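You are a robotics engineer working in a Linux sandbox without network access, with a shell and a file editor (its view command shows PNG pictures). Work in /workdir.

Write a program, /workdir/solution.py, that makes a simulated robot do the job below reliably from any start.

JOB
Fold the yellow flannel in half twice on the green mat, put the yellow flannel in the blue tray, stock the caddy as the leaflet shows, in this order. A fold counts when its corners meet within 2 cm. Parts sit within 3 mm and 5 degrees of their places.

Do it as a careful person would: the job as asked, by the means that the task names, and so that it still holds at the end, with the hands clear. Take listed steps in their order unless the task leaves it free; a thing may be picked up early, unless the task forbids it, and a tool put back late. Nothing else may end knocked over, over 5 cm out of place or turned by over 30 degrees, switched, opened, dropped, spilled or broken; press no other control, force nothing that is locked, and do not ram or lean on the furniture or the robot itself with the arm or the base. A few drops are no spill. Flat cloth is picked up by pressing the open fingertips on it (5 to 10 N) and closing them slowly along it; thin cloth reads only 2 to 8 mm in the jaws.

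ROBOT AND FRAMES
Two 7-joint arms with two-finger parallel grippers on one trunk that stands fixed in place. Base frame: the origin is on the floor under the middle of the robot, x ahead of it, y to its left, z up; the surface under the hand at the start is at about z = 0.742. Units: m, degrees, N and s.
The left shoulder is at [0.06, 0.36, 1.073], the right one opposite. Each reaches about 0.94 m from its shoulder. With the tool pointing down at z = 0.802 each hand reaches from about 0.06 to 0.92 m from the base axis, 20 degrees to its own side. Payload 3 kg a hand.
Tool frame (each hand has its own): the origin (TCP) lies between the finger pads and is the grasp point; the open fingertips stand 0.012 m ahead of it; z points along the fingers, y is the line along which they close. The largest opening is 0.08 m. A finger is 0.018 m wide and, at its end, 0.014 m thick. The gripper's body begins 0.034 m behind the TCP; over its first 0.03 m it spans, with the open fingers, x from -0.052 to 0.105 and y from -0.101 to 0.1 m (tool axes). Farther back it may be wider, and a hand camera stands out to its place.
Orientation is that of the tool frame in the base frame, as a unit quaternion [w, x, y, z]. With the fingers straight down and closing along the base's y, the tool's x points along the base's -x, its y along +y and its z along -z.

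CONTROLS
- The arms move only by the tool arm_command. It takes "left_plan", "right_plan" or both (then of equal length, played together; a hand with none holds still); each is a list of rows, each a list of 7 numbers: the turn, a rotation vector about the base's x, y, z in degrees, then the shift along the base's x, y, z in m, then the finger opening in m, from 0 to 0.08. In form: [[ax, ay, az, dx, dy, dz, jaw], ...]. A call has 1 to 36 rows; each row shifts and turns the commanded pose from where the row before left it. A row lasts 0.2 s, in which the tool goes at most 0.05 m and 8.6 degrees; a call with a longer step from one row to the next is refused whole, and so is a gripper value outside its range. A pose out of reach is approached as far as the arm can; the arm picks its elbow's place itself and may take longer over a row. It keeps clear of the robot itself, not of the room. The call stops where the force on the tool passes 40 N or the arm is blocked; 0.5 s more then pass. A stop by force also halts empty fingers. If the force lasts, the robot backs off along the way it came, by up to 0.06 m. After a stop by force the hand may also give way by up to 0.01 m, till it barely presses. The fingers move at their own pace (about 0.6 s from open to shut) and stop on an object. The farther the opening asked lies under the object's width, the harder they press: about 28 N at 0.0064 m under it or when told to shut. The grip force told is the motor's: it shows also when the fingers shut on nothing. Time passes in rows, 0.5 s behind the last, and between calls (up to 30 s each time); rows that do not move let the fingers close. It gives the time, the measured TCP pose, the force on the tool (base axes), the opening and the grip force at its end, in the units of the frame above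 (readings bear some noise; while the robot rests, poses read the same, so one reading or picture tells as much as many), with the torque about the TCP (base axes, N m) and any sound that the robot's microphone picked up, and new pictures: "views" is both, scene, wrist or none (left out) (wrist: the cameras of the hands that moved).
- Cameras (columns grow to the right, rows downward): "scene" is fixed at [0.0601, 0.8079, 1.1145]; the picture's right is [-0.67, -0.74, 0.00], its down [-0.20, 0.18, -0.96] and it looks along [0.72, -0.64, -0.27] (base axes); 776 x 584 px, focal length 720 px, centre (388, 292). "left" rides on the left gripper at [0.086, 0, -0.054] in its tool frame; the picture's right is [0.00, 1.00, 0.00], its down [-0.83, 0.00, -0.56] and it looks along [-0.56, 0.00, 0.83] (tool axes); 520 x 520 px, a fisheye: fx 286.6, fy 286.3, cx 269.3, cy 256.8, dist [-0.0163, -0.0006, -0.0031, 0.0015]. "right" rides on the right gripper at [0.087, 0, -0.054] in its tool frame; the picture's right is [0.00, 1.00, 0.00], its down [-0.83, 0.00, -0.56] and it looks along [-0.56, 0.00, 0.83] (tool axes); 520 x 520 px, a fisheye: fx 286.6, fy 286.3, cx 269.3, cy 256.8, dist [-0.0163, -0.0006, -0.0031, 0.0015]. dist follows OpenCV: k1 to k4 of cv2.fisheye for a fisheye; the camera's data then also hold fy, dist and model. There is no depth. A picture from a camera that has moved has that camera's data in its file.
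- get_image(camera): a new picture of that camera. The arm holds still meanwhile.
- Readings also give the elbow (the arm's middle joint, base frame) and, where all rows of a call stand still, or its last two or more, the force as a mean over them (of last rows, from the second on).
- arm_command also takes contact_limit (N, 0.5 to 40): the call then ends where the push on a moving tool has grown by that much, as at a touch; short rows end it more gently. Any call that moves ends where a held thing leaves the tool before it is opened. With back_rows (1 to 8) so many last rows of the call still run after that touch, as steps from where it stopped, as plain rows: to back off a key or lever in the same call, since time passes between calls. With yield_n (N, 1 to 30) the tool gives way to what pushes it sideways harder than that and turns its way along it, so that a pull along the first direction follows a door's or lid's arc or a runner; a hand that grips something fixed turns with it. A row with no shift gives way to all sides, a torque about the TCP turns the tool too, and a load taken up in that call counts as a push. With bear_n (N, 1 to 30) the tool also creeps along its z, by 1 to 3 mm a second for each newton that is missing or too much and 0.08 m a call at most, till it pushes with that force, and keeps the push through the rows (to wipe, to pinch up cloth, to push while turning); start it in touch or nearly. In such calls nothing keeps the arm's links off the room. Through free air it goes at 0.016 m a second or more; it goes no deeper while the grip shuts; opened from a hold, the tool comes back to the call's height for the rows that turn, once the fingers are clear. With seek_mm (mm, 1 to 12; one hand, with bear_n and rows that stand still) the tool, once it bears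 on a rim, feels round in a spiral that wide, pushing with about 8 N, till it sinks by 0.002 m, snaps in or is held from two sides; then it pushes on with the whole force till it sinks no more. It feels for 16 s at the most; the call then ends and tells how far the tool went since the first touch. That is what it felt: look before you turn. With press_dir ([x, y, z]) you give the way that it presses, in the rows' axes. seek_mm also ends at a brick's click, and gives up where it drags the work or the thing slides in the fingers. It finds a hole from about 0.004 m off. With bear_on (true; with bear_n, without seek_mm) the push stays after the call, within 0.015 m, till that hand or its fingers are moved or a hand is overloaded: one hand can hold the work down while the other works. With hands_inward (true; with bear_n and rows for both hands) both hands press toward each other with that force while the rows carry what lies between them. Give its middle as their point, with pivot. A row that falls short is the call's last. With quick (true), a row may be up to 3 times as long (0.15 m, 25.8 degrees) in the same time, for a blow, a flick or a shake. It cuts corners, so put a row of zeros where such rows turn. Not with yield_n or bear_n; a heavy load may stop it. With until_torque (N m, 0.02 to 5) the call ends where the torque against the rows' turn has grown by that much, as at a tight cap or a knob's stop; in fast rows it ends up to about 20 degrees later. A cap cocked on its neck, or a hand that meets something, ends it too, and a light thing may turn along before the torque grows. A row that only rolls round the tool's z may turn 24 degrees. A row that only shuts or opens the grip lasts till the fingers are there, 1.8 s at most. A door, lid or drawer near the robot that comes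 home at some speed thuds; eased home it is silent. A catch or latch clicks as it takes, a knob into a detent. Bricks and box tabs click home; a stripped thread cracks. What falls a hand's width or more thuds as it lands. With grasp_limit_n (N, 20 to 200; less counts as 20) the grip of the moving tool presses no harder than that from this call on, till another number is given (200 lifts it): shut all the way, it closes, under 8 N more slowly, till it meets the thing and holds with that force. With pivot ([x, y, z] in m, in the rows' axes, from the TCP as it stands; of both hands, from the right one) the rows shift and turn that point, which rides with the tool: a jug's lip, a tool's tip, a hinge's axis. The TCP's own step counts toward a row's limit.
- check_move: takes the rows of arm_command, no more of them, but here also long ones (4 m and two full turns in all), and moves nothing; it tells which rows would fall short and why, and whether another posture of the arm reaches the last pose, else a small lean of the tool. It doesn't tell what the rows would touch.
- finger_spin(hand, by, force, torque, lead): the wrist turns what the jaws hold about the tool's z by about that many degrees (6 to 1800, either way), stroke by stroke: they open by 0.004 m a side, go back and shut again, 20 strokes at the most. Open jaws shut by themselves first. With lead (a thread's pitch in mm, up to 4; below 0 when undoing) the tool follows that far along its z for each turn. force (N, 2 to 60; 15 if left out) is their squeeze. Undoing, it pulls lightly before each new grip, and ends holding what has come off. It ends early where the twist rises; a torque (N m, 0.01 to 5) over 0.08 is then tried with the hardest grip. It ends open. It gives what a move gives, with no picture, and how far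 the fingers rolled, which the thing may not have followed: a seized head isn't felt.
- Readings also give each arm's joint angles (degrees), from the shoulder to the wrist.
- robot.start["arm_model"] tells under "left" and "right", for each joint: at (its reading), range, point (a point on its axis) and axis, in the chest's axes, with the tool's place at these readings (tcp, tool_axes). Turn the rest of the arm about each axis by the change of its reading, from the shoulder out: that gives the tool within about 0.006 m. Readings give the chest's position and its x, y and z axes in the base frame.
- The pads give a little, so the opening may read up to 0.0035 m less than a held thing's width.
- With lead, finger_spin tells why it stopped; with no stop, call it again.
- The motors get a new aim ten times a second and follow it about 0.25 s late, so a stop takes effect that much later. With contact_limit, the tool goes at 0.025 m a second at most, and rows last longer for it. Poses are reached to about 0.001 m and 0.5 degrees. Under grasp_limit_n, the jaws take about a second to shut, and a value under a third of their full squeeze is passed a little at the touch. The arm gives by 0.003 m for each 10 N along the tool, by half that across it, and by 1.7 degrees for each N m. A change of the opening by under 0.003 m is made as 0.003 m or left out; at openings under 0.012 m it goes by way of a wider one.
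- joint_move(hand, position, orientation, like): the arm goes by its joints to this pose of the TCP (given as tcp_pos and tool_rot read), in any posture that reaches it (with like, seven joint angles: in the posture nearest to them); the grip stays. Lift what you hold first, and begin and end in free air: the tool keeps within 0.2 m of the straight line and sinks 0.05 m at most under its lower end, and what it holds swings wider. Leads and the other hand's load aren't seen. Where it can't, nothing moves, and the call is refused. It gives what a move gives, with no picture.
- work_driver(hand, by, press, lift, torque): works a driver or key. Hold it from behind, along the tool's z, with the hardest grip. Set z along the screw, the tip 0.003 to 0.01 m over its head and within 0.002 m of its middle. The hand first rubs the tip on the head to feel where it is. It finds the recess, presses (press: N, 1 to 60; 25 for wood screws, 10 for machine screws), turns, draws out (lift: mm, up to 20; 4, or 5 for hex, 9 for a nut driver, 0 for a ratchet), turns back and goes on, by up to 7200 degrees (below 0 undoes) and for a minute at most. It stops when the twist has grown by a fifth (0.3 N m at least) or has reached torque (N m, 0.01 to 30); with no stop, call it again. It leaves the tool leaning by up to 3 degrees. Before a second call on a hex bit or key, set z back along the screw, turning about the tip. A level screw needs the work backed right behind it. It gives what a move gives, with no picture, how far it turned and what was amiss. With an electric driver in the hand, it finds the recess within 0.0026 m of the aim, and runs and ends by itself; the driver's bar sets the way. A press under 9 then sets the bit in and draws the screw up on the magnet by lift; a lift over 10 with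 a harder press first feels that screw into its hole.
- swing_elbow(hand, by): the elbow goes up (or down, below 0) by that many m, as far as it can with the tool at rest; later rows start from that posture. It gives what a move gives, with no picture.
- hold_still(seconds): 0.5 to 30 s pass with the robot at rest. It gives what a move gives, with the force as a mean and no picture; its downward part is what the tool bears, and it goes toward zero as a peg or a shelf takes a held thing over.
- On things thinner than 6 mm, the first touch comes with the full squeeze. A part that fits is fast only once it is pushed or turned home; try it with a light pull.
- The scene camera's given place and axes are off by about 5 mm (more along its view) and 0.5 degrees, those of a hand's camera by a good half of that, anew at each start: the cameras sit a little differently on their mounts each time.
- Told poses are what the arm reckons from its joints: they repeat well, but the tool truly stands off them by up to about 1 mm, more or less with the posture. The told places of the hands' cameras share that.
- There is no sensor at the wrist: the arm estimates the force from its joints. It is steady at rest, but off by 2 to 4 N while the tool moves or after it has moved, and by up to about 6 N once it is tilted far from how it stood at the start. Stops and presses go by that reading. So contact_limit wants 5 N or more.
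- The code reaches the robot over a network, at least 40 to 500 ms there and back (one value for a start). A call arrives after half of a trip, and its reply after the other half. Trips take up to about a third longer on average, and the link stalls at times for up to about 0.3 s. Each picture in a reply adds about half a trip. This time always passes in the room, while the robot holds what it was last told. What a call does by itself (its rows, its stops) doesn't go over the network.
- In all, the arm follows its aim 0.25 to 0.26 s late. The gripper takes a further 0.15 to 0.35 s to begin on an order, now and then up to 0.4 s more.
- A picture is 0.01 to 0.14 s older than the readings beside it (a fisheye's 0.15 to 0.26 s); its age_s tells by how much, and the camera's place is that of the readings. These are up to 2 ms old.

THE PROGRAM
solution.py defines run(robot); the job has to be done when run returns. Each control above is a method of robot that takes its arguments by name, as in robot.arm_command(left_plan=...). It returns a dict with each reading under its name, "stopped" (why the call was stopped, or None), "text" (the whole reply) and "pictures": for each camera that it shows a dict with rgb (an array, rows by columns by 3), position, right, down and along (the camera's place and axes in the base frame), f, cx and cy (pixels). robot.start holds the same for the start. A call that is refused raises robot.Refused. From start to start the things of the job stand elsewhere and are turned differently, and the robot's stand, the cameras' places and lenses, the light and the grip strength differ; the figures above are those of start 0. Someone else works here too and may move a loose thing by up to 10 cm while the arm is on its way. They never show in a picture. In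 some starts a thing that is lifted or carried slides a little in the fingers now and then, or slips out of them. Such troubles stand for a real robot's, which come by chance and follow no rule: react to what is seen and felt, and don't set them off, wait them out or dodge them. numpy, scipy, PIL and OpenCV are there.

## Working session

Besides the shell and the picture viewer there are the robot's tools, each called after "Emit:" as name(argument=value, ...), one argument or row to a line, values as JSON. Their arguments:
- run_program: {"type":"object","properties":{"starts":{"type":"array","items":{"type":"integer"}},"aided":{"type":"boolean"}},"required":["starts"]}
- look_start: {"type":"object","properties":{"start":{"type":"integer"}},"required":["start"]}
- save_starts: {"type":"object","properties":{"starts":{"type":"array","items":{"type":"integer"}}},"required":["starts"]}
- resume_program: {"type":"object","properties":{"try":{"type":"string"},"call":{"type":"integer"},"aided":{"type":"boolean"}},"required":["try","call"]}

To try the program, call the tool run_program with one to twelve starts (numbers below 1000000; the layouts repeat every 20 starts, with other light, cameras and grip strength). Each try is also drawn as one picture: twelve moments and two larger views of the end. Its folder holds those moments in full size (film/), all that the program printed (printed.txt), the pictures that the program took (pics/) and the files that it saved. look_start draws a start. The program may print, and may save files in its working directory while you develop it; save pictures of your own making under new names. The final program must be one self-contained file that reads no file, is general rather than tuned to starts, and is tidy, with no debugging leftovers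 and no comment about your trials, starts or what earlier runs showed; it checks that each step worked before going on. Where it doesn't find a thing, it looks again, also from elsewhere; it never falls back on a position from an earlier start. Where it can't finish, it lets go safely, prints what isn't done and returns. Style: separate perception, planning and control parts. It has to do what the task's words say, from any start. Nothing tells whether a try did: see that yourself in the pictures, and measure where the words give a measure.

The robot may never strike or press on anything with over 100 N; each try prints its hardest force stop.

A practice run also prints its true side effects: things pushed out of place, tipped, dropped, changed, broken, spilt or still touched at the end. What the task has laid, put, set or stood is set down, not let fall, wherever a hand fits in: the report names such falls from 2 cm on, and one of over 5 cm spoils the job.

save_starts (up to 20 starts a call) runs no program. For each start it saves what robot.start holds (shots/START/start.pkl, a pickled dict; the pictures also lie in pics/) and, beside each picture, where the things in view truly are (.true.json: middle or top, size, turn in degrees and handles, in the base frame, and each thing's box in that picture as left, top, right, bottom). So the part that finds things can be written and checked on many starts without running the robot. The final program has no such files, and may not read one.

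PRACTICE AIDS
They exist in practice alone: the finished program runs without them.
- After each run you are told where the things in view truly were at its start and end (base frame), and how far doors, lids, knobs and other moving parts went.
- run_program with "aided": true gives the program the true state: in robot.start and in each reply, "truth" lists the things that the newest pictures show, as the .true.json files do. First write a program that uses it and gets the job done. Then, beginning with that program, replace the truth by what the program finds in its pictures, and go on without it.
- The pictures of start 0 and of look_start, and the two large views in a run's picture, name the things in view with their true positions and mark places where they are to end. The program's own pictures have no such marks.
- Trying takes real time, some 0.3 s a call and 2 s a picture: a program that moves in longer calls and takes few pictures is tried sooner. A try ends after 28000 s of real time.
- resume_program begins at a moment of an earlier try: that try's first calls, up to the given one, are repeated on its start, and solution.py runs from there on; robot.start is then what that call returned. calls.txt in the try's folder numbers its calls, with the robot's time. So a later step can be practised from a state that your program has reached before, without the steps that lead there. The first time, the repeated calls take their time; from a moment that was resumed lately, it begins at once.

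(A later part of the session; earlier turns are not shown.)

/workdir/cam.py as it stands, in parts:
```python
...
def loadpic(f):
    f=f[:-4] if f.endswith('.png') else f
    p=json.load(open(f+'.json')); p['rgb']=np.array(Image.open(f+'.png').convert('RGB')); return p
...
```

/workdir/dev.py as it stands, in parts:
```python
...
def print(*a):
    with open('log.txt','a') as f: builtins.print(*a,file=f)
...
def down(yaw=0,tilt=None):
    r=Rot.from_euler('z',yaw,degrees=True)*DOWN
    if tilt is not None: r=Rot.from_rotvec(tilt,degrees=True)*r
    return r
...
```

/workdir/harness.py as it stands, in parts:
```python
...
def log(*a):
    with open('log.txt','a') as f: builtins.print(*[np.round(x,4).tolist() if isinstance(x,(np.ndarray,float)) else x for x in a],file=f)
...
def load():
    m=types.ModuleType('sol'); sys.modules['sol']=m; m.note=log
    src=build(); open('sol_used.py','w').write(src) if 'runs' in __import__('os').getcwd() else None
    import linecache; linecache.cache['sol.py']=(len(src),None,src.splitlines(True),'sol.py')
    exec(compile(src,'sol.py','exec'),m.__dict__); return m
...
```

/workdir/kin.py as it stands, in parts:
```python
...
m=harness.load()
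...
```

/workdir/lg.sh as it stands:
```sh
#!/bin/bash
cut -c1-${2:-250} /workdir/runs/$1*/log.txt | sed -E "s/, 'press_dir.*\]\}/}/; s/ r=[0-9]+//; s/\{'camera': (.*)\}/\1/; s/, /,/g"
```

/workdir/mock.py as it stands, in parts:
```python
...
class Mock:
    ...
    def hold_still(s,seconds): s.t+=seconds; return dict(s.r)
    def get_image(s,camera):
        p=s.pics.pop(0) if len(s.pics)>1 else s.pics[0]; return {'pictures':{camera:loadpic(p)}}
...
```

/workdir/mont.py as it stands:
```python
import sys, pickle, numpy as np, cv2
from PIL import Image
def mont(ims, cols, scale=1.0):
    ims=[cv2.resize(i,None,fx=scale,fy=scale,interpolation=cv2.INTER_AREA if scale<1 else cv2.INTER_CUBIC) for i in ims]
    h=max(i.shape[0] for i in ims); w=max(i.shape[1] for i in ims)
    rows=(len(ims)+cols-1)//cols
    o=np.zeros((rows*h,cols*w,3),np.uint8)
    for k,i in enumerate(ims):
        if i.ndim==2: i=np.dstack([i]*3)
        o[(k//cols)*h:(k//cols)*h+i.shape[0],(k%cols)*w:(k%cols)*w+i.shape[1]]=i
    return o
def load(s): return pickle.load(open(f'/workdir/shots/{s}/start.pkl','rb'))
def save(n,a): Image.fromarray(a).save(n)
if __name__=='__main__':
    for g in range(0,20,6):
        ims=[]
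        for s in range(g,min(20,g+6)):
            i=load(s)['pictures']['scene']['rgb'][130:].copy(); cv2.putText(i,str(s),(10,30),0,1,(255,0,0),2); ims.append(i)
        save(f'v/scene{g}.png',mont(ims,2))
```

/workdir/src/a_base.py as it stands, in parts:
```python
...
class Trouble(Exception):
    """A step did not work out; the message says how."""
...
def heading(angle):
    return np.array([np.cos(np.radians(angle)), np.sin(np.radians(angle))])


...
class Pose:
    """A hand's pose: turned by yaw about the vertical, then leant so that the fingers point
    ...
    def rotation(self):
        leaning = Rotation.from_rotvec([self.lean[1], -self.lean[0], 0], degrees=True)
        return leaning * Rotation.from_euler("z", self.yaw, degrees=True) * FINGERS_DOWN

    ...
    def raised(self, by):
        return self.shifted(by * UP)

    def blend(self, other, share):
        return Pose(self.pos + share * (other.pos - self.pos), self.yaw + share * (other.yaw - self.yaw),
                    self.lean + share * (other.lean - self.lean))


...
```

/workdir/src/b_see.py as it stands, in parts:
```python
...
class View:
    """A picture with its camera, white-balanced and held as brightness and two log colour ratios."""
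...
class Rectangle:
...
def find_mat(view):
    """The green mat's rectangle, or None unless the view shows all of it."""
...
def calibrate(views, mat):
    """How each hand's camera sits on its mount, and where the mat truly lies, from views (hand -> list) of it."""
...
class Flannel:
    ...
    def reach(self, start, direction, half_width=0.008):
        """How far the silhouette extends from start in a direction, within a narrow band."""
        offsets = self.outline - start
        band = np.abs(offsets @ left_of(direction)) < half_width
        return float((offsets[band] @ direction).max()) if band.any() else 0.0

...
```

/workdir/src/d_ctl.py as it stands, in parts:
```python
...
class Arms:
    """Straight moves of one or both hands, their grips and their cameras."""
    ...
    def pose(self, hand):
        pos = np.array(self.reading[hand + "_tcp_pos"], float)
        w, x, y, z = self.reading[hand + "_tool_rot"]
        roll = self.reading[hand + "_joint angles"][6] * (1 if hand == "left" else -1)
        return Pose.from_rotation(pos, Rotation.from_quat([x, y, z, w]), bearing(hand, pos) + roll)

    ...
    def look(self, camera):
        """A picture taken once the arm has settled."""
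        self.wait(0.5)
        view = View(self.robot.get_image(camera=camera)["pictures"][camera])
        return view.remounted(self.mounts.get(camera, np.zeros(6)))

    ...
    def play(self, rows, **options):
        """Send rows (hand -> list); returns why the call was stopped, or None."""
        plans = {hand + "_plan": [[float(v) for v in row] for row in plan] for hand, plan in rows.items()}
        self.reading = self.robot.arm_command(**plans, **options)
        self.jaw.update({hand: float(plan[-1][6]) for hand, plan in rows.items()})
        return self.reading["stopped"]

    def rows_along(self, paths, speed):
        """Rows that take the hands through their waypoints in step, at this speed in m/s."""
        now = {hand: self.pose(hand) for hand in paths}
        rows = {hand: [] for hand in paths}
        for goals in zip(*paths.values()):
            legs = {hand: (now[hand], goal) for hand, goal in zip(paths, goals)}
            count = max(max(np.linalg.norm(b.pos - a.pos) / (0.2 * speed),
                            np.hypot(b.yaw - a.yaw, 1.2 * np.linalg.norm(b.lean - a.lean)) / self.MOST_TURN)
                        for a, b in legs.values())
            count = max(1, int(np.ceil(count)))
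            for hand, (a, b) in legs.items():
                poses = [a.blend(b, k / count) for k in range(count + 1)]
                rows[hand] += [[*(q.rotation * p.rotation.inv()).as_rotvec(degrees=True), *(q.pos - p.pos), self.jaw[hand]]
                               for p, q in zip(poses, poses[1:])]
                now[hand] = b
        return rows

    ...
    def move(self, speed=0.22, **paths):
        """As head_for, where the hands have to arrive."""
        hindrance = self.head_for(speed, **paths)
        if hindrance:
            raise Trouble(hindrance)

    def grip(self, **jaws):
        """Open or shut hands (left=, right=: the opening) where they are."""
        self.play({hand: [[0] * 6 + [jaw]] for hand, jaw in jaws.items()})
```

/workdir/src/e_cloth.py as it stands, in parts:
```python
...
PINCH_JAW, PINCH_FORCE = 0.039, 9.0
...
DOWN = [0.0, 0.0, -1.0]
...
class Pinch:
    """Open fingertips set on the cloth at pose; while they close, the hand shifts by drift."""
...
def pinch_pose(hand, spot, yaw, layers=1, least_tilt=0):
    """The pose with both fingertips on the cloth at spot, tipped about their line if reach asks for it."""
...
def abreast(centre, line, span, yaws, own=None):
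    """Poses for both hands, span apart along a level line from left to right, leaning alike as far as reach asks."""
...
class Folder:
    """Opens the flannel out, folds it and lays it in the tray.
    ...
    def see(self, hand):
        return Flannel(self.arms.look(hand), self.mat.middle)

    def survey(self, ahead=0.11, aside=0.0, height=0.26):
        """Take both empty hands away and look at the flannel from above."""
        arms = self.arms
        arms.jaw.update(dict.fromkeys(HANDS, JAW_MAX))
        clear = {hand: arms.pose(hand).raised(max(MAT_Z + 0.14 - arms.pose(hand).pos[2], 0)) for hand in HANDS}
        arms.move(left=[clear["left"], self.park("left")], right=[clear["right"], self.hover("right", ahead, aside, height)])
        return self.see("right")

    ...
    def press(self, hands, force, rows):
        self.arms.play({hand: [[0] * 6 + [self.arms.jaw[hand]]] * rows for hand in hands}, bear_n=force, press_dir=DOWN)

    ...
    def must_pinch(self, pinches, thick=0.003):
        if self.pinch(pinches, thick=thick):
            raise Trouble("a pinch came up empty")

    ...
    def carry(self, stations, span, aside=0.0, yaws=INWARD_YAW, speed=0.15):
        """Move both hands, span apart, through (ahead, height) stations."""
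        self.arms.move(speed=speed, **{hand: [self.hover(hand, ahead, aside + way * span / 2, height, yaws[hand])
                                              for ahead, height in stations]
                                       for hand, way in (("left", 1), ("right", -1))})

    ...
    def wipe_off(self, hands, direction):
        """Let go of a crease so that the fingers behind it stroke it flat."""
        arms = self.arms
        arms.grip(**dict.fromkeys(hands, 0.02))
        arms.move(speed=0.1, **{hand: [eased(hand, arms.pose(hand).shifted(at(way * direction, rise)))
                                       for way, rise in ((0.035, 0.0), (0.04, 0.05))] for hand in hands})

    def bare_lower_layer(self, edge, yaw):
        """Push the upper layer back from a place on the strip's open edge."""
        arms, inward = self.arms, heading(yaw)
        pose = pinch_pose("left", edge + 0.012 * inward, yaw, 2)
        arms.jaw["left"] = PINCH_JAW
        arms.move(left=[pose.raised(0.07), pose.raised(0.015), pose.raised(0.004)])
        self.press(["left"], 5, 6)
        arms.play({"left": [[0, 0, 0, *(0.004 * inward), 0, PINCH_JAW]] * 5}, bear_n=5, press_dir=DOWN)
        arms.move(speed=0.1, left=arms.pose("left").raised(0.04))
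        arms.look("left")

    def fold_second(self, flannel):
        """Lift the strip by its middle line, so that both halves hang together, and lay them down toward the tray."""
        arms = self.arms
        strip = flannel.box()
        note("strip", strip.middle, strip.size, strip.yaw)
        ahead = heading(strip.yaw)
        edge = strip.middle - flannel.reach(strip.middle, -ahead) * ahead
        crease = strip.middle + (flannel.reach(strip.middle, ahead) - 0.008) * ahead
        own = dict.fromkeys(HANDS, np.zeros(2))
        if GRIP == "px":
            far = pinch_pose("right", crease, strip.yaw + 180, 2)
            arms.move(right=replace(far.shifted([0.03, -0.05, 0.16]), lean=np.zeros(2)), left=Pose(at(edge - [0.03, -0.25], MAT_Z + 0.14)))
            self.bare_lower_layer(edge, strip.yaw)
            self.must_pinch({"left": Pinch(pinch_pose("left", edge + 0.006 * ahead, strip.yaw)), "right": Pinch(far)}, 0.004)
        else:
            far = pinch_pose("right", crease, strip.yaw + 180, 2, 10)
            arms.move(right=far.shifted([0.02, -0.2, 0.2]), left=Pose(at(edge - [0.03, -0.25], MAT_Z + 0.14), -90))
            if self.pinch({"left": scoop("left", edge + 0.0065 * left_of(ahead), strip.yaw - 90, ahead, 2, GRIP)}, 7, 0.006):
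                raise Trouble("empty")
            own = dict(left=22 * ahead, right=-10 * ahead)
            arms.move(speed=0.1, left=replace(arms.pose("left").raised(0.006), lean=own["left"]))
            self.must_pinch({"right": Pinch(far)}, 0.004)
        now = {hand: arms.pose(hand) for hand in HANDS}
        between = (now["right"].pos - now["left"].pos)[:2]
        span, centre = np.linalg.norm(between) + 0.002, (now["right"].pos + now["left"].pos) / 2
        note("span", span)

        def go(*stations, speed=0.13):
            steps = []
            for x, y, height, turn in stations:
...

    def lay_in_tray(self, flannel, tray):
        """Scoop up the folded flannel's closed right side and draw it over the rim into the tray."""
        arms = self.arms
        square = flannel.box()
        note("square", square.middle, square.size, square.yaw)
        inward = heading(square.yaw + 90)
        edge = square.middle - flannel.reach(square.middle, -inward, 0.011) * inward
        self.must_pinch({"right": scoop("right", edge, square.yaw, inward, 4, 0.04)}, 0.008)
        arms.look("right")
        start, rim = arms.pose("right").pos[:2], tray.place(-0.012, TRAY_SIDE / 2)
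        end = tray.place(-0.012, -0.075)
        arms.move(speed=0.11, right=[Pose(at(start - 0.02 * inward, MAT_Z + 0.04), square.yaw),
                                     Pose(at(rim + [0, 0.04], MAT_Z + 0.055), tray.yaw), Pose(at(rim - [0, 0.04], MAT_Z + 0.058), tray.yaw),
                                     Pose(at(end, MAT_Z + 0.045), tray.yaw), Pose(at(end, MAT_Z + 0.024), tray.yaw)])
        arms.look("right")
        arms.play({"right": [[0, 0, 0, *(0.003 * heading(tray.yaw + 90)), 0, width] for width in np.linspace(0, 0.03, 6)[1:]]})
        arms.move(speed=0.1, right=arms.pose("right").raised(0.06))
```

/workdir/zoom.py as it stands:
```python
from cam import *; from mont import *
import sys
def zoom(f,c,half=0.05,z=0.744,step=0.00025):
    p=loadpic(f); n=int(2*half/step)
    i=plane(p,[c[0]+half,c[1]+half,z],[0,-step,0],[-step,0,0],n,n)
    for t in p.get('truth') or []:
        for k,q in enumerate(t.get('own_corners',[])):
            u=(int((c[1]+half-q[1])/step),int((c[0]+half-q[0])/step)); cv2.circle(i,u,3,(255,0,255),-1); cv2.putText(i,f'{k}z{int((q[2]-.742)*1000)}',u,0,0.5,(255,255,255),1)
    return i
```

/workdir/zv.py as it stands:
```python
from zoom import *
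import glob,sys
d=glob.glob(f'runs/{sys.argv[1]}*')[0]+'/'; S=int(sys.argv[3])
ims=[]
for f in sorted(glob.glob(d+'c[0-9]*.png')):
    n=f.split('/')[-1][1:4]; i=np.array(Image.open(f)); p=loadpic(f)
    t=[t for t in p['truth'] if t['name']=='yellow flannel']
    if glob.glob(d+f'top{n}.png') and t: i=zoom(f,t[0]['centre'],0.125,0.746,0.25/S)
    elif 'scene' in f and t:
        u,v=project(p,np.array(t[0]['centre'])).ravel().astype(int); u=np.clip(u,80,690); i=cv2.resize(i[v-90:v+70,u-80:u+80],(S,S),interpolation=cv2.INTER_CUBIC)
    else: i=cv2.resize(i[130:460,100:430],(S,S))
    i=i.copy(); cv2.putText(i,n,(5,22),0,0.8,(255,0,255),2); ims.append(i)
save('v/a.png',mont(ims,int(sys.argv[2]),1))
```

```bash
cd /workdir; cat runs/039_start16/solution.py | head -40; cat kin.py | head -40; cat > solution.py <<'E'
import sys; sys.path.insert(0,'/workdir')
import harness, numpy as np, os, re
from harness import log
def f(m,p):
    A=m.Arms(p); P=m.Pose; r=p._r
    A.move(left=P(np.array([0.55,0.2,0.98])),right=P(np.array([0.68,-0.36,0.98]),180.0))
    def check(L,R):
        rows={}
        for h,path in(('left',L),('right',R)):
            path=[A.pose(h)]+path
            rows[h+'_plan']=[[*map(float,(q.rotation*a.rotation.inv()).as_rotvec(degrees=True)),*map(float,q.pos-a.pos),0.0] for a,q in zip(path,path[1:])]
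        t=r.check_move(**rows)['text']
        if 'every row is in reach' in t: return 'ok'
        g=re.search(r'(left|right) hand would fall short: row (\d+): ([^;]*)',t)
        if not g: return t[:80]
        why=g.group(3); reasons.add(why)
        return g.group(1)[0]+g.group(2)+('A' if 'other arm' in why else 'J' if 'joint' in why or 'wrist' in why else 'R')
    reasons=set()
    for y in(-0.155,-0.055,0.045):
        end=max(y+0.035-0.15,-0.26)
        for rl in((0,0),(0,12),(-8,0)):
            out=[]
            for f_,s in((0,0),(10,0),(20,0),(28,0),(0,15),(10,15),(20,15),(0,25),(10,25),(20,25)):
                st=[(0,y,0.76,0.15),(0,y,0.76,0),(0.03,y,0.93,0),(0.03,end+0.26,0.93,0),(0.03,end,0.76,0)]
                L=[P(np.array([0.578+dx,yy+o,z]),0.0,np.array([f_,-s],float)) for dx,yy,z,o in st]
                R=[P(np.array([0.73+dx,yy-o,z]),180.0,np.array(rl,float)) for dx,yy,z,o in st]
                out.append(f'{f_}/{s}:'+check(L,R))
            log(y,rl,*out)
    log(reasons)
def run(robot): harness.run(robot,f)
E
```

```text
import sys; sys.path.insert(0,'/workdir')
import harness, numpy as np, time, re
from harness import log
from dataclasses import replace
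def f(m,p):
    A=m.Arms(p)
    A.move(left=m.Pose(np.array([0.55,0.25,0.92]),-20,15*m.heading(-20)),right=m.Pose(np.array([0.66,-0.2,0.95]),180))
    for y in (-0.19,-0.09,0.0):
      for TR in (0,10,16):
        try: A.move(right=m.Pose(np.array([0.725,y,0.83]),180,np.array([-TR,0.])))
        except m.Trouble as e: log('cfg',y,TR,e); continue
        out=[]
        for TL in (14,21,28):
            for yaw,dy in ((0,0),(-20,0),(-10,0.02),(-20,0.04)):
                P=m.Pose(np.array([0.605,y+dy,0.83]),yaw,TL*m.heading(yaw))
                rows=A.rows_along({'left':[P.shifted([0,0.12,0]),P]},0.2)['left']
                o=p.check_move(left_plan=[[float(v) for v in r] for r in rows]); t=o['text']
                k=re.search(r'fall short: row ([\d, ]+)',t)
                out.append(f"{TL}/{yaw}/{dy}:"+('ok' if not k else f"{len(k[1].split(','))}{'A' if 'other arm' in t else 'S' if 'stretch' in t else '?'}"))
        log('cfg',y,TR,*out)
def run(robot): harness.run(robot,f)
import pickle,numpy as np,harness
from scipy.spatial.transform import Rotation as R
m=harness.load()
M=pickle.load(open('/workdir/shots/16/start.pkl','rb'))['arm_model']
def fk(h,q):
    a=M[h]; Rm=np.eye(3); t=np.zeros(3); P=[];A=[]
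    for k in range(7):
        p=np.array(a['point'][k]); ax=np.array(a['axis'][k]); ax/=np.linalg.norm(ax)
        P.append(Rm@p+t); A.append(Rm@ax)
        r=R.from_rotvec(ax*np.radians(q[k]-a['at'][k])).as_matrix()
        t=t+Rm@(p-r@p); Rm=Rm@r
    o=np.array([0,0,1.073])
    return Rm@a['tcp']+t+o,Rm@np.array(a['tool_axes']).T,np.array(P)+o,np.array(A)
def ik(h,pose,q,pull=None,gain=0.0,it=30):
    q=np.array(q,float); lim=np.array(M[h]['range'])
    for _ in range(it):
        x,Rm,P,A=fk(h,q)
        e=np.r_[pose.pos-x,0.3*R.from_matrix(pose.axes@Rm.T).as_rotvec()]
        J=np.vstack([np.cross(A,x-P).T,0.3*A.T])
        Ji=J.T@np.linalg.inv(J@J.T+1e-4*np.eye(6)); d=Ji@e
        if pull is not None: d+=(np.eye(7)-Ji@J)@np.radians(np.array(pull)-q)*gain
        q=np.clip(q+np.degrees(np.clip(d,-.2,.2)),lim[:,0],lim[:,1])
    return q,np.linalg.norm(e),P[3]
if __name__=='__main__':
    print(fk('right',[100.5,80.9,-56.0,139.7,164.9,36.6,10.9])[0])
    for h,ys,yaws in(('right',(-0.28,0.0),(-90,90)),('left',(-0.28,0.0),(-90,90)),('right',(0.15,-0.12),(90,-90)),('left',(-0.33,-0.06),(-90,90))):
      for L in ((45,0),(40,20 if h=='right' else -20),(35,0)):
        print(h,ys,L)
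        q=M[h]['at']; a=m.Pose(np.array([0.55,ys[0],0.95])); q,_,_=ik(h,a,q)
        b=m.Pose(np.array([0.54,ys[0],0.755]),yaws[0],np.array(L,float))
        for s in np.linspace(0,1,20): q,e,el=ik(h,a.blend(b,s),q,it=5)
        for ang in range(0,181,10):
            p=m.Pose(np.array([0.54,np.mean(ys)+(ys[0]-np.mean(ys))*np.cos(np.radians(ang)),0.755+0.125*np.sin(np.radians(ang))]),yaws[0]+(yaws[1]-yaws[0])*ang/180,np.array(L,float))
            q,e,el=ik(h,p,q,it=8)
            if ang%90==0: print('   ',np.round(q),round(e,3),np.round(el,2))
```

Emit:
run_program(
  starts=[16],
  aided=true,
)

```text
start 16: the program ran to its end; ended at 16 s after 91 calls; force stops 0; side effects: none; picture: runs/050_start16/film.png
truly, at the start (base frame, m): yellow flannel middle [0.71, -0.179, 0.763], its own corners [[0.667, -0.08, 0.743], [0.755, -0.17, 0.743], [0.656, -0.277, 0.743], [0.766, -0.172, 0.773]], 20% lying open; green mat top [0.758, -0.12, 0.742], turned -90.0 degrees; tray top [0.728, -0.46, 0.744], turned -90.0 degrees; polishing caddy middle [0.844, 0.282, 0.756], turned -105.0 degrees; polish bottle middle [0.718, 0.316, 0.783], turned -35.0 degrees; large felt bob middle [0.679, 0.244, 0.771], turned -51.0 degrees; small felt bob middle [0.682, 0.125, 0.773], turned 137.0 degrees; compound bar middle [0.593, 0.26, 0.767], turned -9.0 degrees; compound bar middle [0.585, 0.2, 0.767], turned 28.0 degrees; compound bar middle [0.796, 0.129, 0.767], turned -141.0 degrees; blue tray middle [0.728, -0.46, 0.755], turned -90.0 degrees
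truly, at the end (base frame, m): yellow flannel middle [0.71, -0.179, 0.763], its own corners [[0.667, -0.08, 0.743], [0.755, -0.17, 0.743], [0.656, -0.277, 0.743], [0.766, -0.172, 0.773]], 20% lying open; green mat top [0.758, -0.12, 0.742], turned -90.0 degrees; tray top [0.728, -0.46, 0.744], turned -90.0 degrees; polishing caddy middle [0.844, 0.282, 0.756], turned -105.0 degrees; polish bottle middle [0.718, 0.316, 0.783], turned -35.0 degrees; large felt bob middle [0.679, 0.244, 0.771], turned -51.0 degrees; small felt bob middle [0.682, 0.125, 0.773], turned 137.0 degrees; compound bar middle [0.593, 0.26, 0.767], turned -9.0 degrees; compound bar middle [0.585, 0.2, 0.767], turned 28.0 degrees; compound bar middle [0.796, 0.129, 0.767], turned -141.0 degrees; blue tray middle [0.728, -0.46, 0.755], turned -90.0 degrees
```

```bash
cd /workdir; cat runs/050*/log.txt | cut -c1-600
```

```text
[1] move>head_for t=5.5 r=8   l:[0.5509, 0.2007, 0.9802] F[0.1, 2.0, 0.4] w0.0801 g0.1 r:[0.679, -0.3597, 0.9796] F[1.2, 2.0, -0.2] w0.0801 g0.0
-0.155 (0, 0) 0/0:left hand would fall short: row 2, 5 (row 2: the arm would meet the other arm; s 10/0:left hand would fall short: row 2, 5 (row 2: the arm would meet the other arm; s 20/0:left hand would fall short: row 3, 4, 5 (row 3: the arm would meet the other arm 28/0:left hand would fall short: row 3, 4 (row 3: the arm would meet the other arm; s 0/15:left hand would fall short: row 2 (row 2: the arm would meet the other arm; shor 10/15:left hand would fall short: row 2 (row 2: the arm would meet the other arm; shor 20/15:left hand would fall short: row 3 (row 3: the arm would meet the
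-0.155 (0, 12) 0/0:left hand would fall short: row 2, 5 (row 2: the arm would meet the other arm; s 10/0:left hand would fall short: row 2, 5 (row 2: the arm would meet the other arm; s 20/0:left hand would fall short: row 3, 4 (row 3: the arm would meet the other arm; s 28/0:ok 0/15:left hand would fall short: row 5 (row 5: the arm would meet the other arm; shor 10/15:ok 20/15:ok 0/25:left hand would fall short: row 2, 3, 4 (row 2: the arm would meet the other arm 10/25:ok 20/25:ok
-0.155 (-8, 0) 0/0:left hand would fall short: row 2, 5 (row 2: the arm would meet the other arm; s 10/0:left hand would fall short: row 5 (row 5: the arm is stretched; short by 0.009 m 20/0:right hand would fall short: row 4 (row 4: the arm would meet the other arm; sho 28/0:right hand would fall short: row 4 (row 4: the arm would meet the other arm; sho 0/15:right hand would fall short: row 3, 4 (row 3: the arm would meet the other arm;  10/15:right hand would fall short: row 4 (row 4: the arm is stretched; short by 0.027  20/15:right hand would fall short: row 4 (row 4: the arm is stretched
-0.055 (0, 0) 0/0:left hand would fall short: row 2 (row 2: the arm would meet the other arm; shor 10/0:left hand would fall short: row 2 (row 2: the arm would meet the other arm; shor 20/0:left hand would fall short: row 3, 4, 5 (row 3: the arm would meet the other arm 28/0:left hand would fall short: row 5 (row 5: the arm would meet the other arm; shor 0/15:right hand would fall short: row 3, 4, 5 (row 3: the arm would meet the other ar 10/15:left hand would fall short: row 3 (row 3: the arm would meet the other arm; shor 20/15:right hand would fall short: row 4, 5 (row 4: the arm is stretch
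-0.055 (0, 12) 0/0:left hand would fall short: row 2 (row 2: the arm would meet the other arm; shor 10/0:right hand would fall short: row 3, 4 (row 3: the arm would meet the other arm;  20/0:right hand would fall short: row 4 (row 4: the arm is stretched; short by 0.01 m 28/0:right hand would fall short: row 4 (row 4: the arm is stretched; short by 0.011  0/15:left hand would fall short: row 5 (row 5: the arm would meet the other arm; shor 10/15:left hand would fall short: row 2, 3 (row 2: the arm would meet the other arm; s 20/15:right hand would fall short: row 4 (row 4: the arm is stretched
-0.055 (-8, 0) 0/0:left hand would fall short: row 2 (row 2: the arm would meet the other arm; shor 10/0:right hand would fall short: row 3, 4, 5 (row 3: the arm would meet the other ar 20/0:left hand would fall short: row 3, 4 (row 3: the arm would meet the other arm; s 28/0:right hand would fall short: row 4, 5 (row 4: the arm would meet the other arm;  0/15:left hand would fall short: row 2, 3, 4, 5 (row 2: the arm would meet the other  10/15:left hand would fall short: row 3 (row 3: the arm would meet the other arm; shor 20/15:right hand would fall short: row 4, 5 (row 4: the arm is stretc
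0.045 (0, 0) 0/0:left hand would fall short: row 2 (row 2: the arm would meet the other arm; shor 10/0:left hand would fall short: row 2 (row 2: the arm would meet the other arm; shor 20/0:left hand would fall short: row 3, 4, 5 (row 3: the arm would meet the other arm 28/0:left hand would fall short: row 3, 5 (row 3: the arm would meet the other arm; s 0/15:left hand would fall short: row 2 (row 2: the arm would meet the other arm; shor 10/15:left hand would fall short: row 3, 5 (row 3: the arm would meet the other arm; s 20/15:left hand would fall short: row 3, 5 (row 3: the arm would meet t
0.045 (0, 12) 0/0:left hand would fall short: row 2 (row 2: the arm would meet the other arm; shor 10/0:right hand would fall short: row 3, 4, 5 (row 3: the arm would meet the other ar 20/0:left hand would fall short: row 3 (row 3: the arm would meet the other arm; shor 28/0:right hand would fall short: row 4, 5 (row 4: the arm is stretched; short by 0.1 0/15:left hand would fall short: row 2, 3, 4, 5 (row 2: the arm would meet the other  10/15:left hand would fall short: row 2, 3, 5 (row 2: the arm would meet the other arm 20/15:right hand would fall short: row 4, 5 (row 4: the arm is stretch
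0.045 (-8, 0) 0/0:left hand would fall short: row 2 (row 2: the arm would meet the other arm; shor 10/0:left hand would fall short: row 2, 3, 5 (row 2: the arm would meet the other arm 20/0:left hand would fall short: row 3, 4, 5 (row 3: the arm would meet the other arm 28/0:left hand would fall short: row 3, 4, 5 (row 3: the arm would meet the other arm 0/15:left hand would fall short: row 2, 5 (row 2: the arm would meet the other arm; s 10/15:left hand would fall short: row 3, 4, 5 (row 3: the arm would meet the other arm 20/15:left hand would fall short: row 3, 4, 5 (row 3: the arm would me
set()
```

```bash
cd /workdir; python3 - <<'E'
s=open('src/e_cloth.py').read()
a=s.index("    def bare_lower_layer"); b=s.index("    def lay_in_tray")
s=s[:a]+'''    def bare_lower_layer(self, edge, yaw):
        """Push the upper layer back from a place on the strip's open edge."""
        arms, inward = self.arms, heading(yaw)
        pose = pinch_pose("left", edge + 0.012 * inward, yaw, 2)
        arms.jaw["left"] = PINCH_JAW
        arms.move(left=[pose.raised(0.07), pose.raised(0.015), pose.raised(0.004)])
        self.press(["left"], 5, 6)
        arms.play({"left": [[0, 0, 0, *(0.004 * inward), 0, PINCH_JAW]] * 5}, bear_n=5, press_dir=DOWN)
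        arms.move(speed=0.1, left=arms.pose("left").raised(0.04))
        arms.look("left")

    def fold_second(self, flannel):
        """Lift the strip by its middle line, so that both halves hang together, and lay them down."""
        arms = self.arms
        strip = flannel.box()
        note("strip", strip.middle, strip.size, strip.yaw)
        ahead = heading(strip.yaw)
        edge = strip.middle - flannel.reach(strip.middle, -ahead) * ahead
        crease = strip.middle + (flannel.reach(strip.middle, ahead) - 0.009) * ahead
        far = pinch_pose("right", crease, strip.yaw + 180, 2)
        arms.move(right=Pose(at(crease - [0.06, 0.24], MAT_Z + 0.17), 180), left=Pose(at(edge + [0, 0.2], MAT_Z + 0.17)))
        self.bare_lower_layer(edge, strip.yaw)
        self.must_pinch({"left": Pinch(pinch_pose("left", edge + 0.006 * ahead, strip.yaw))}, 0.004)
        arms.move(speed=0.1, left=replace(arms.pose("left").raised(0.005), lean=25 * ahead))
        arms.look("left")
        self.must_pinch({"right": Pinch(far)}, 0.004)
        now = {hand: arms.pose(hand) for hand in HANDS}
        between = (now["right"].pos - now["left"].pos)[:2]
        span, centre = np.linalg.norm(between) + 0.002, (now["right"].pos + now["left"].pos) / 2
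        lane = max(self.mat.middle[1] - 0.115, SHOULDER["left"][1] - np.sqrt(0.85 ** 2 - (self.near + 0.11) ** 2) - span / 2)
        note("span", span, lane)

        def turning(inward):
            steps = []
            for share, height, turn in ((0, 0.06, 8), (0.15, 0.125, 30), (0.5, 0.19, 62), (1, 0.19, 90)):
                line = heading(-turn)
                place = centre[:2] + share * ([self.near - 0.04, lane] - centre[:2])
                own = {hand: lean * min(1, (90 - turn) / 60) * line for hand, lean in zip(HANDS, inward)}
                steps.append(abreast(at(place, MAT_Z + height), line, span, dict(left=-turn, right=180 - turn), own))
            return {hand: [step[hand] for step in steps] for hand in HANDS}

        paths = arms.first_possible(turning(inward) for inward in ((25, -6), (28, 0), (22, -12), (30, -10), (18, -16)))
        arms.move(speed=0.1, **{hand: path[:1] for hand, path in paths.items()})
        arms.look("left")
        arms.move(speed=0.16, **{hand: path[1:] for hand, path in paths.items()})
        arms.look("scene")
        self.carry([(-0.04, 0.115), (0.07, 0.09), (0.155, 0.03), (0.17, 0.02)], span, lane - self.lane, speed=0.12)
        arms.look("left")
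        self.wipe_off(HANDS, np.array([1.0, 0.0]))
        return lane - self.lane

'''+s[b:]
open('src/e_cloth.py','w').write(s)
s=open('src/d_ctl.py').read()
b=s.index("    def grip(self")
s=s[:b]+'''    def possible(self, **paths):
        """Whether the arms can follow these paths (as for move) without falling short."""
        plans = {}
        for hand, path in paths.items():
            poses = [self.pose(hand)] + (path if isinstance(path, list) else [path])
            steps = [a.blend(b, share) for a, b in zip(poses, poses[1:]) for share in (0, 0.5)] + poses[-1:]
            plans[hand + "_plan"] = [[float(v) for v in self.row(hand, p, q)] for p, q in zip(steps, steps[1:])]
        verdict = self.robot.check_move(**plans)["text"]
        note("check", verdict[:150])
        return "fall short" not in verdict

    def first_possible(self, choices):
        """The first of some sets of paths (hand -> path) that the arms can follow."""
        for paths in choices:
            if self.possible(**paths):
                return paths
        raise Trouble("the arms find no way")

'''+s[b:]
s=s.replace('''                rows[hand] += [[*(q.rotation * p.rotation.inv()).as_rotvec(degrees=True), *(q.pos - p.pos), self.jaw[hand]]
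                               for p, q in zip(poses, poses[1:])]
''','''                rows[hand] += [self.row(hand, p, q) for p, q in zip(poses, poses[1:])]
''').replace('''    def rows_along(self''','''    def row(self, hand, start, goal):
        return [*(goal.rotation * start.rotation.inv()).as_rotvec(degrees=True), *(goal.pos - start.pos), self.jaw[hand]]

    def rows_along(self''')
open('src/d_ctl.py','w').write(s)
s=open('mock.py').read()
s=s.replace("    def get_image","    def check_move(s,**k): return {'text':'every row is in reach'}\n    def get_image")
open('mock.py','w').write(s)
s=open('harness.py').read()
s+='''
def resumed(m,p,run):
    """Arms and Folder as they were in an earlier try, with its calibration."""
    import os
    from cam import loadpic
    A=m.Arms(p); cache=f'/workdir/runs/{run}/cal.pkl'
    if not os.path.exists(cache):
        views={h:[m.View(loadpic(f)) for f in sorted(glob.glob(f'/workdir/runs/{run}/c0*_{h}.png'))[:3]] for h in m.HANDS}
        mounts,mat=m.calibrate(views,m.find_mat(views['right'][0])); pickle.dump((mounts,mat.middle,mat.yaw),open(cache,'wb'))
    A.mounts,c,yaw=pickle.load(open(cache,'rb'))
    return A,m.Folder(A,m.Rectangle(c,m.MAT_SIZE,yaw))
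'''
open('harness.py','w').write(s)
E
cat > t_mock.py <<'E'
import harness,numpy as np,mock,dataclasses
m=harness.load(); np.set_printoptions(precision=3,suppress=True); m.note=lambda *a:print('  ',*a)
r='runs/049_start16/'
R=mock.Mock(m,[r+'c078_right.png'])
A,F=harness.resumed(m,R,'049_start16')
F.fold_second(F.survey()); print(R.t)
E
python3 t_mock.py; grep -E '^\[7[4-8]\]' runs/049_start16/log.txt | cut -c1-100; sed -n 74,78p runs/049_start16/calls.txt
cat > solution.py <<'E'
import sys; sys.path.insert(0,'/workdir')
import harness, numpy as np, os, re
from harness import log
def f(m,p):
    A,F=harness.resumed(m,p,'049_start16')
    aside=F.fold_second(F.see('right')); log('STAGE second')
    F.survey(0.08,aside,0.16)
def run(robot): harness.run(robot,f)
E
```

```text
   strip [ 0.655 -0.153] [0.166 0.322] -0.3784942626953125
   share left 0.0
   share right 0.0
   span 0.14705383313099282 -0.23401582909928542
   check every row is in reach
46.2
[74] fold_first>wipe_off>grip t=149.5 r=7   l:[0.7222, -0.0095, 0.762] F[-1.4, 0.3, -0.3] w0.02 g0.1
[75] wipe_off>move>head_for t=151.1 r=8   l:[0.763, -0.0094, 0.8117] F[-1.0, 1.3, 0.0] w0.02 g0.1 r:
[76] survey>move>head_for t=155.2 r=4   l:[0.5233, 0.204, 1.0028] F[0.8, 1.2, 0.2] w0.0796 g0.1 r:[0
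[77] see>look>wait t=156.4 r=1 {'seconds': 0.5} 
[78] survey>see>look t= r=2 {'camera': 'right'}  [[0.58, 0.004, 0.745], [0.576, -0.311, 0.744], [0.5
74 149.5 s arm_command
75 151.1 s arm_command
76 155.2 s arm_command
77 156.4 s hold_still
78 156.5 s get_image
```

Emit:
resume_program(
  try="049_start16",
  call=76,
  aided=true,
)

```text
start 16: the program ran to its end; ended at 217 s after 35 calls; force stops 0; side effects: none; picture: runs/051_start16/film.png
truly, at the start (base frame, m): yellow flannel middle [0.71, -0.179, 0.763], its own corners [[0.667, -0.08, 0.743], [0.755, -0.17, 0.743], [0.656, -0.277, 0.743], [0.766, -0.172, 0.773]], 20% lying open; green mat top [0.758, -0.12, 0.742], turned -90.0 degrees; tray top [0.728, -0.46, 0.744], turned -90.0 degrees; polishing caddy middle [0.844, 0.282, 0.756], turned -105.0 degrees; polish bottle middle [0.718, 0.316, 0.783], turned -35.0 degrees; large felt bob middle [0.679, 0.244, 0.771], turned -51.0 degrees; small felt bob middle [0.682, 0.125, 0.773], turned 137.0 degrees; compound bar middle [0.593, 0.26, 0.767], turned -9.0 degrees; compound bar middle [0.585, 0.2, 0.767], turned 28.0 degrees; compound bar middle [0.796, 0.129, 0.767], turned -141.0 degrees; blue tray middle [0.728, -0.46, 0.755], turned -90.0 degrees
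truly, at the end (base frame, m): yellow flannel middle [0.668, -0.234, 0.746], its own corners [[0.588, -0.167, 0.744], [0.609, -0.151, 0.745], [0.61, -0.142, 0.743], [0.594, -0.16, 0.744]], 27% lying open; green mat top [0.758, -0.12, 0.742], turned -90.0 degrees; tray top [0.728, -0.46, 0.744], turned -90.0 degrees; polishing caddy middle [0.844, 0.282, 0.756], turned -105.0 degrees; polish bottle middle [0.718, 0.316, 0.783], turned -35.0 degrees; large felt bob middle [0.679, 0.244, 0.771], turned -51.0 degrees; small felt bob middle [0.682, 0.125, 0.773], turned 137.0 degrees; compound bar middle [0.593, 0.26, 0.767], turned -9.0 degrees; compound bar middle [0.585, 0.2, 0.767], turned 28.0 degrees; compound bar middle [0.796, 0.129, 0.767], turned -141.0 degrees; blue tray middle [0.728, -0.46, 0.755], turned -90.0 degrees
```

```bash
cd /workdir; ./lg.sh 051 210 | grep -vE 'wait|^share'; python3 zv.py 051 4 380
```

```text
[2] see>look t= 'right'  [[0.58,0.004,0.745],[0.576,-0.311,0.744],[0.578,-0.315,0.743],[0.58,0.004,0.743]] 0.5
strip [0.6554,-0.1533] [0.166,0.3221] -0.3793
[3] fold_second>move>head_for t=163.5   l:[0.5711,0.0482,0.9127] F[-1.0,0.8,0.1] w0.0796 g0.1 r:[0.6639,-0.3929,0.9126] F[0.2,2.2,0.0] w0.0801 g0.1
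[4] bare_lower_layer>move>head_for t=165.7   l:[0.5841,-0.1526,0.7626] F[-0.1,0.7,1.3] w0.0395 g0.0
[5] fold_second>bare_lower_layer>press t=168.0 {'bear_n': 5}  l:[0.5846,-0.1525,0.7571] F[-0.4,0.3,2.7] w0.0382 g0.1
[6] fold_second>bare_lower_layer t=169.6 {'bear_n': 5}  l:[0.604,-0.1526,0.7563] F[-3.0,0.4,4.7] w0.0385 g0.0
[7] bare_lower_layer>move>head_for t=170.8   l:[0.6045,-0.1518,0.7947] F[0.8,0.9,-0.4] w0.0385 g0.0
[9] fold_second>bare_lower_layer>look t= 'left'  [[0.58,-0.001,0.745],[0.578,-0.304,0.745],[0.578,-0.315,0.743],[0.58,0.004,0.743]] 0.51
[10] pinch>move>head_for t=173.8   l:[0.5786,-0.1535,0.7595] F[0.3,0.5,1.4] w0.0385 g0.0
[11] must_pinch>pinch>press t=175.6 {'bear_n': 9.0}  l:[0.5788,-0.1536,0.7552] F[-2.6,3.2,9.0] w0.0385 g0.4
[12] fold_second>must_pinch>pinch t=177.8 {'bear_n': 9.0}  l:[0.5797,-0.1537,0.7552] F[2.4,-0.2,8.0] w0.0026 g9.0
[13] fold_second>must_pinch>pinch t=179.8   l:[0.5784,-0.153,0.7638] F[-0.2,0.5,0.1] w0.0026 g9.3
[14] fold_second>move>head_for t=181.4   l:[0.5782,-0.1527,0.7687] F[-1.6,-0.8,1.8] w0.0026 g9.1
[16] fold_second>look t= 'left'  [[0.572,-0.011,0.745],[0.567,-0.29,0.745],[0.566,-0.296,0.743],[0.57,-0.011,0.743]] 0.47
[17] pinch>move>head_for t=185.2   r:[0.7228,-0.1535,0.762] F[-0.4,1.4,2.5] w0.0393 g0.1
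[18] must_pinch>pinch>press t=187.1 {'bear_n': 9.0}  r:[0.7239,-0.154,0.7568] F[-3.5,-1.1,9.0] w0.0393 g0.1
[19] fold_second>must_pinch>pinch t=189.8 {'bear_n': 9.0}  r:[0.7243,-0.1529,0.7568] F[1.5,1.3,9.4] w0.0047 g8.7
[20] fold_second>must_pinch>pinch t=191.8   r:[0.7229,-0.1545,0.7659] F[-0.3,2.2,-1.1] w0.0034 g4.4
span 0.1468 -0.234
[21] fold_second>first_possible>possible t=  
check every row is in reach
[22] fold_second>move>head_for t=192.9   l:[0.5778,-0.1434,0.8021] F[-1.8,-1.4,0.7] w0.0026 g9.7 r:[0.7232,-0.1635,0.8015] F[-0.8,2.8,-0.4] w0.0034 g4.3
[24] fold_second>look t= 'left'  [[0.592,-0.023,0.745],[0.566,-0.273,0.745],[0.564,-0.278,0.743],[0.585,-0.022,0.743]] 0.4
[25] fold_second>move>head_for t=197.6   l:[0.5128,-0.1611,0.9321] F[-0.9,1.0,-0.1] w0.0026 g9.5 r:[0.5116,-0.3076,0.9321] F[0.4,1.6,0.7] w0.0034 g4.2
[27] fold_second>look t= 'scene'  [[0.526,-0.172,0.777],[0.504,-0.17,0.777],[0.51,-0.158,0.774],[0.508,-0.166,0.773]] 0.09
[28] carry>move>head_for t=202.9   l:[0.7222,-0.1603,0.7618] F[-1.4,-0.5,0.6] w0.0026 g9.6 r:[0.7229,-0.3073,0.762] F[0.5,3.2,0.3] w0.0034 g4.0
[30] fold_second>look t= 'left'  [[0.584,-0.168,0.743],[0.581,-0.164,0.747],[0.582,-0.154,0.744],[0.581,-0.166,0.744]] 0.25
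[31] fold_second>wipe_off>grip t=210.2   l:[0.7221,-0.1603,0.7624] F[-0.1,0.1,2.9] w0.0195 g0.1 r:[0.7229,-0.3073,0.7621] F[0.9,3.0,0.2] w0.0205 g0.1
[32] wipe_off>move>head_for t=212.0   l:[0.7625,-0.1609,0.8116] F[-1.3,0.6,1.4] w0.0195 g0.0 r:[0.7627,-0.3074,0.8118] F[0.3,0.7,0.9] w0.0205 g0.0
STAGE second
[33] survey>move>head_for t=215.7   l:[0.5217,0.2059,1.0017] F[0.4,1.7,0.6] w0.0798 g0.0 r:[0.6333,-0.234,0.9026] F[0.5,2.0,-0.1] w0.0798 g0.2
[35] survey>see>look t= 'right'  [[0.588,-0.167,0.744],[0.609,-0.151,0.745],[0.61,-0.142,0.743],[0.594,-0.16,0.744]] 0.27
```

View /workdir/v/a.png

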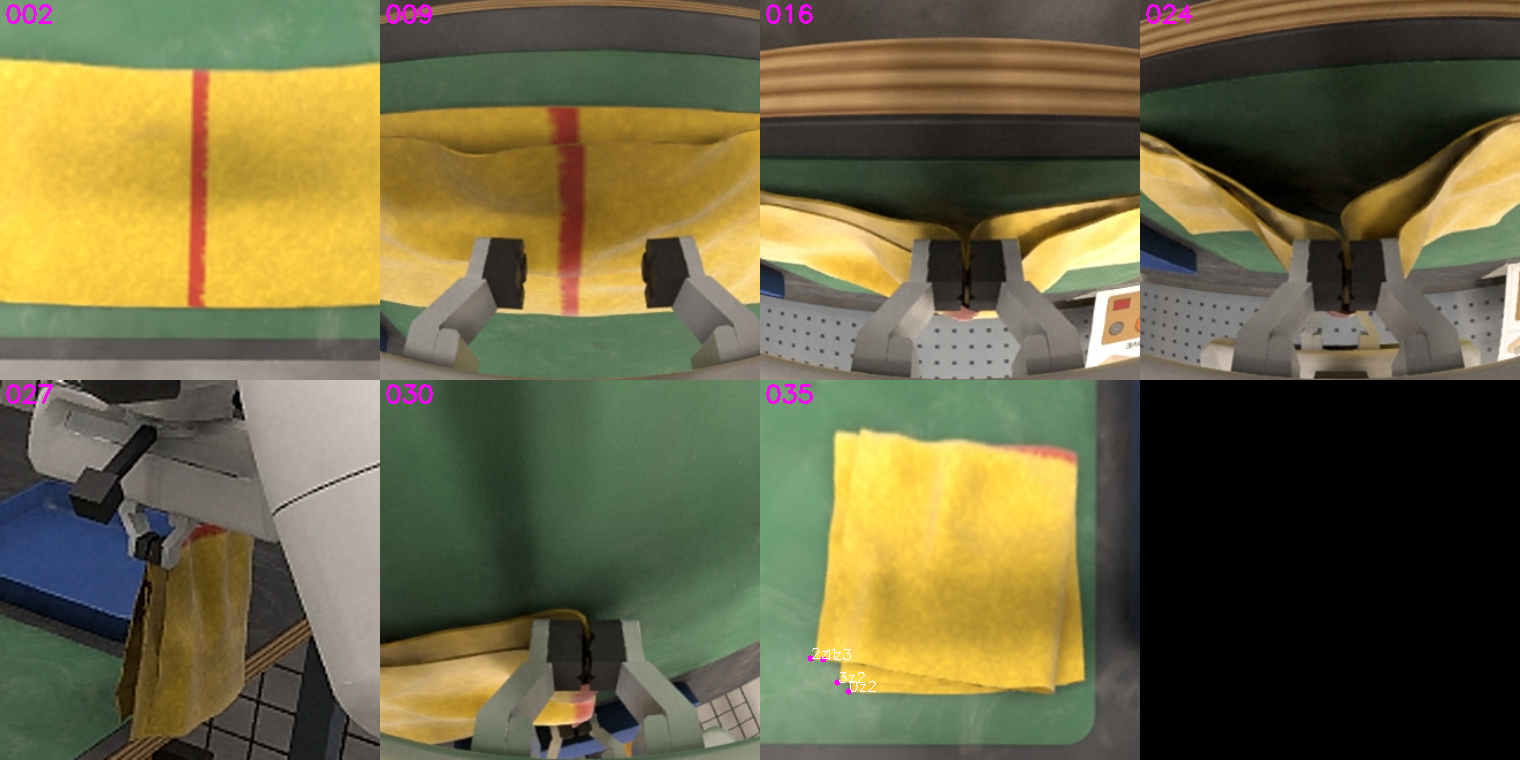

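```bash
cd /workdir; cat > tm.py <<'E'
from mont import *
import glob,sys
run,cols,scale=sys.argv[1],int(sys.argv[2]),float(sys.argv[3]); ims=[]
for spec in sys.argv[4:]:
    s,*rng=spec.split(':'); fs=sorted(glob.glob(f'runs/{run}_start{s}/top*.png'))
    if rng: fs=[f for f in fs if int(rng[0])<=int(f[-7:-4])<=int(rng[1])]
    for f in fs:
        i=np.array(Image.open(f)); cv2.putText(i,f'{s}:'+f[-7:-4],(5,40),0,1.3,(255,0,255),3); ims.append(i)
save('v/a.png',mont(ims,cols,scale)); print(len(ims))
E
python3 tm.py 049 7 0.4 0:24:50 15:24:50 6:24:200 9:24:220; for s in 0 15 6 9; do grep -B6 -m1 'fell short' runs/049_start$s/log.txt | grep -E 'hang_and|carry|pinch>move' | cut -c1-200|tail -2; done
```

```text
42
[50] pinch>move>head_for t=92.5 r=15   r:[0.629, -0.0142, 0.8563] F[-1.4, -1.3, -1.2] w0.0394 g0.1
[46] pinch>move>head_for t=85.2 r=10   r:[0.6642, -0.1097, 0.9045] F[1.2, 0.8, 3.7] w0.0398 g0.1
[48] pinch>move>head_for t=88.8 r=13   r:[0.6575, 0.0611, 0.8619] F[-0.4, 2.0, 1.6] w0.0393 g0.0
[46] pinch>move>head_for t=87.6 r=15   r:[0.6289, -0.1483, 0.8965] F[-0.2, 0.4, -1.1] w0.0387 g0.1
```

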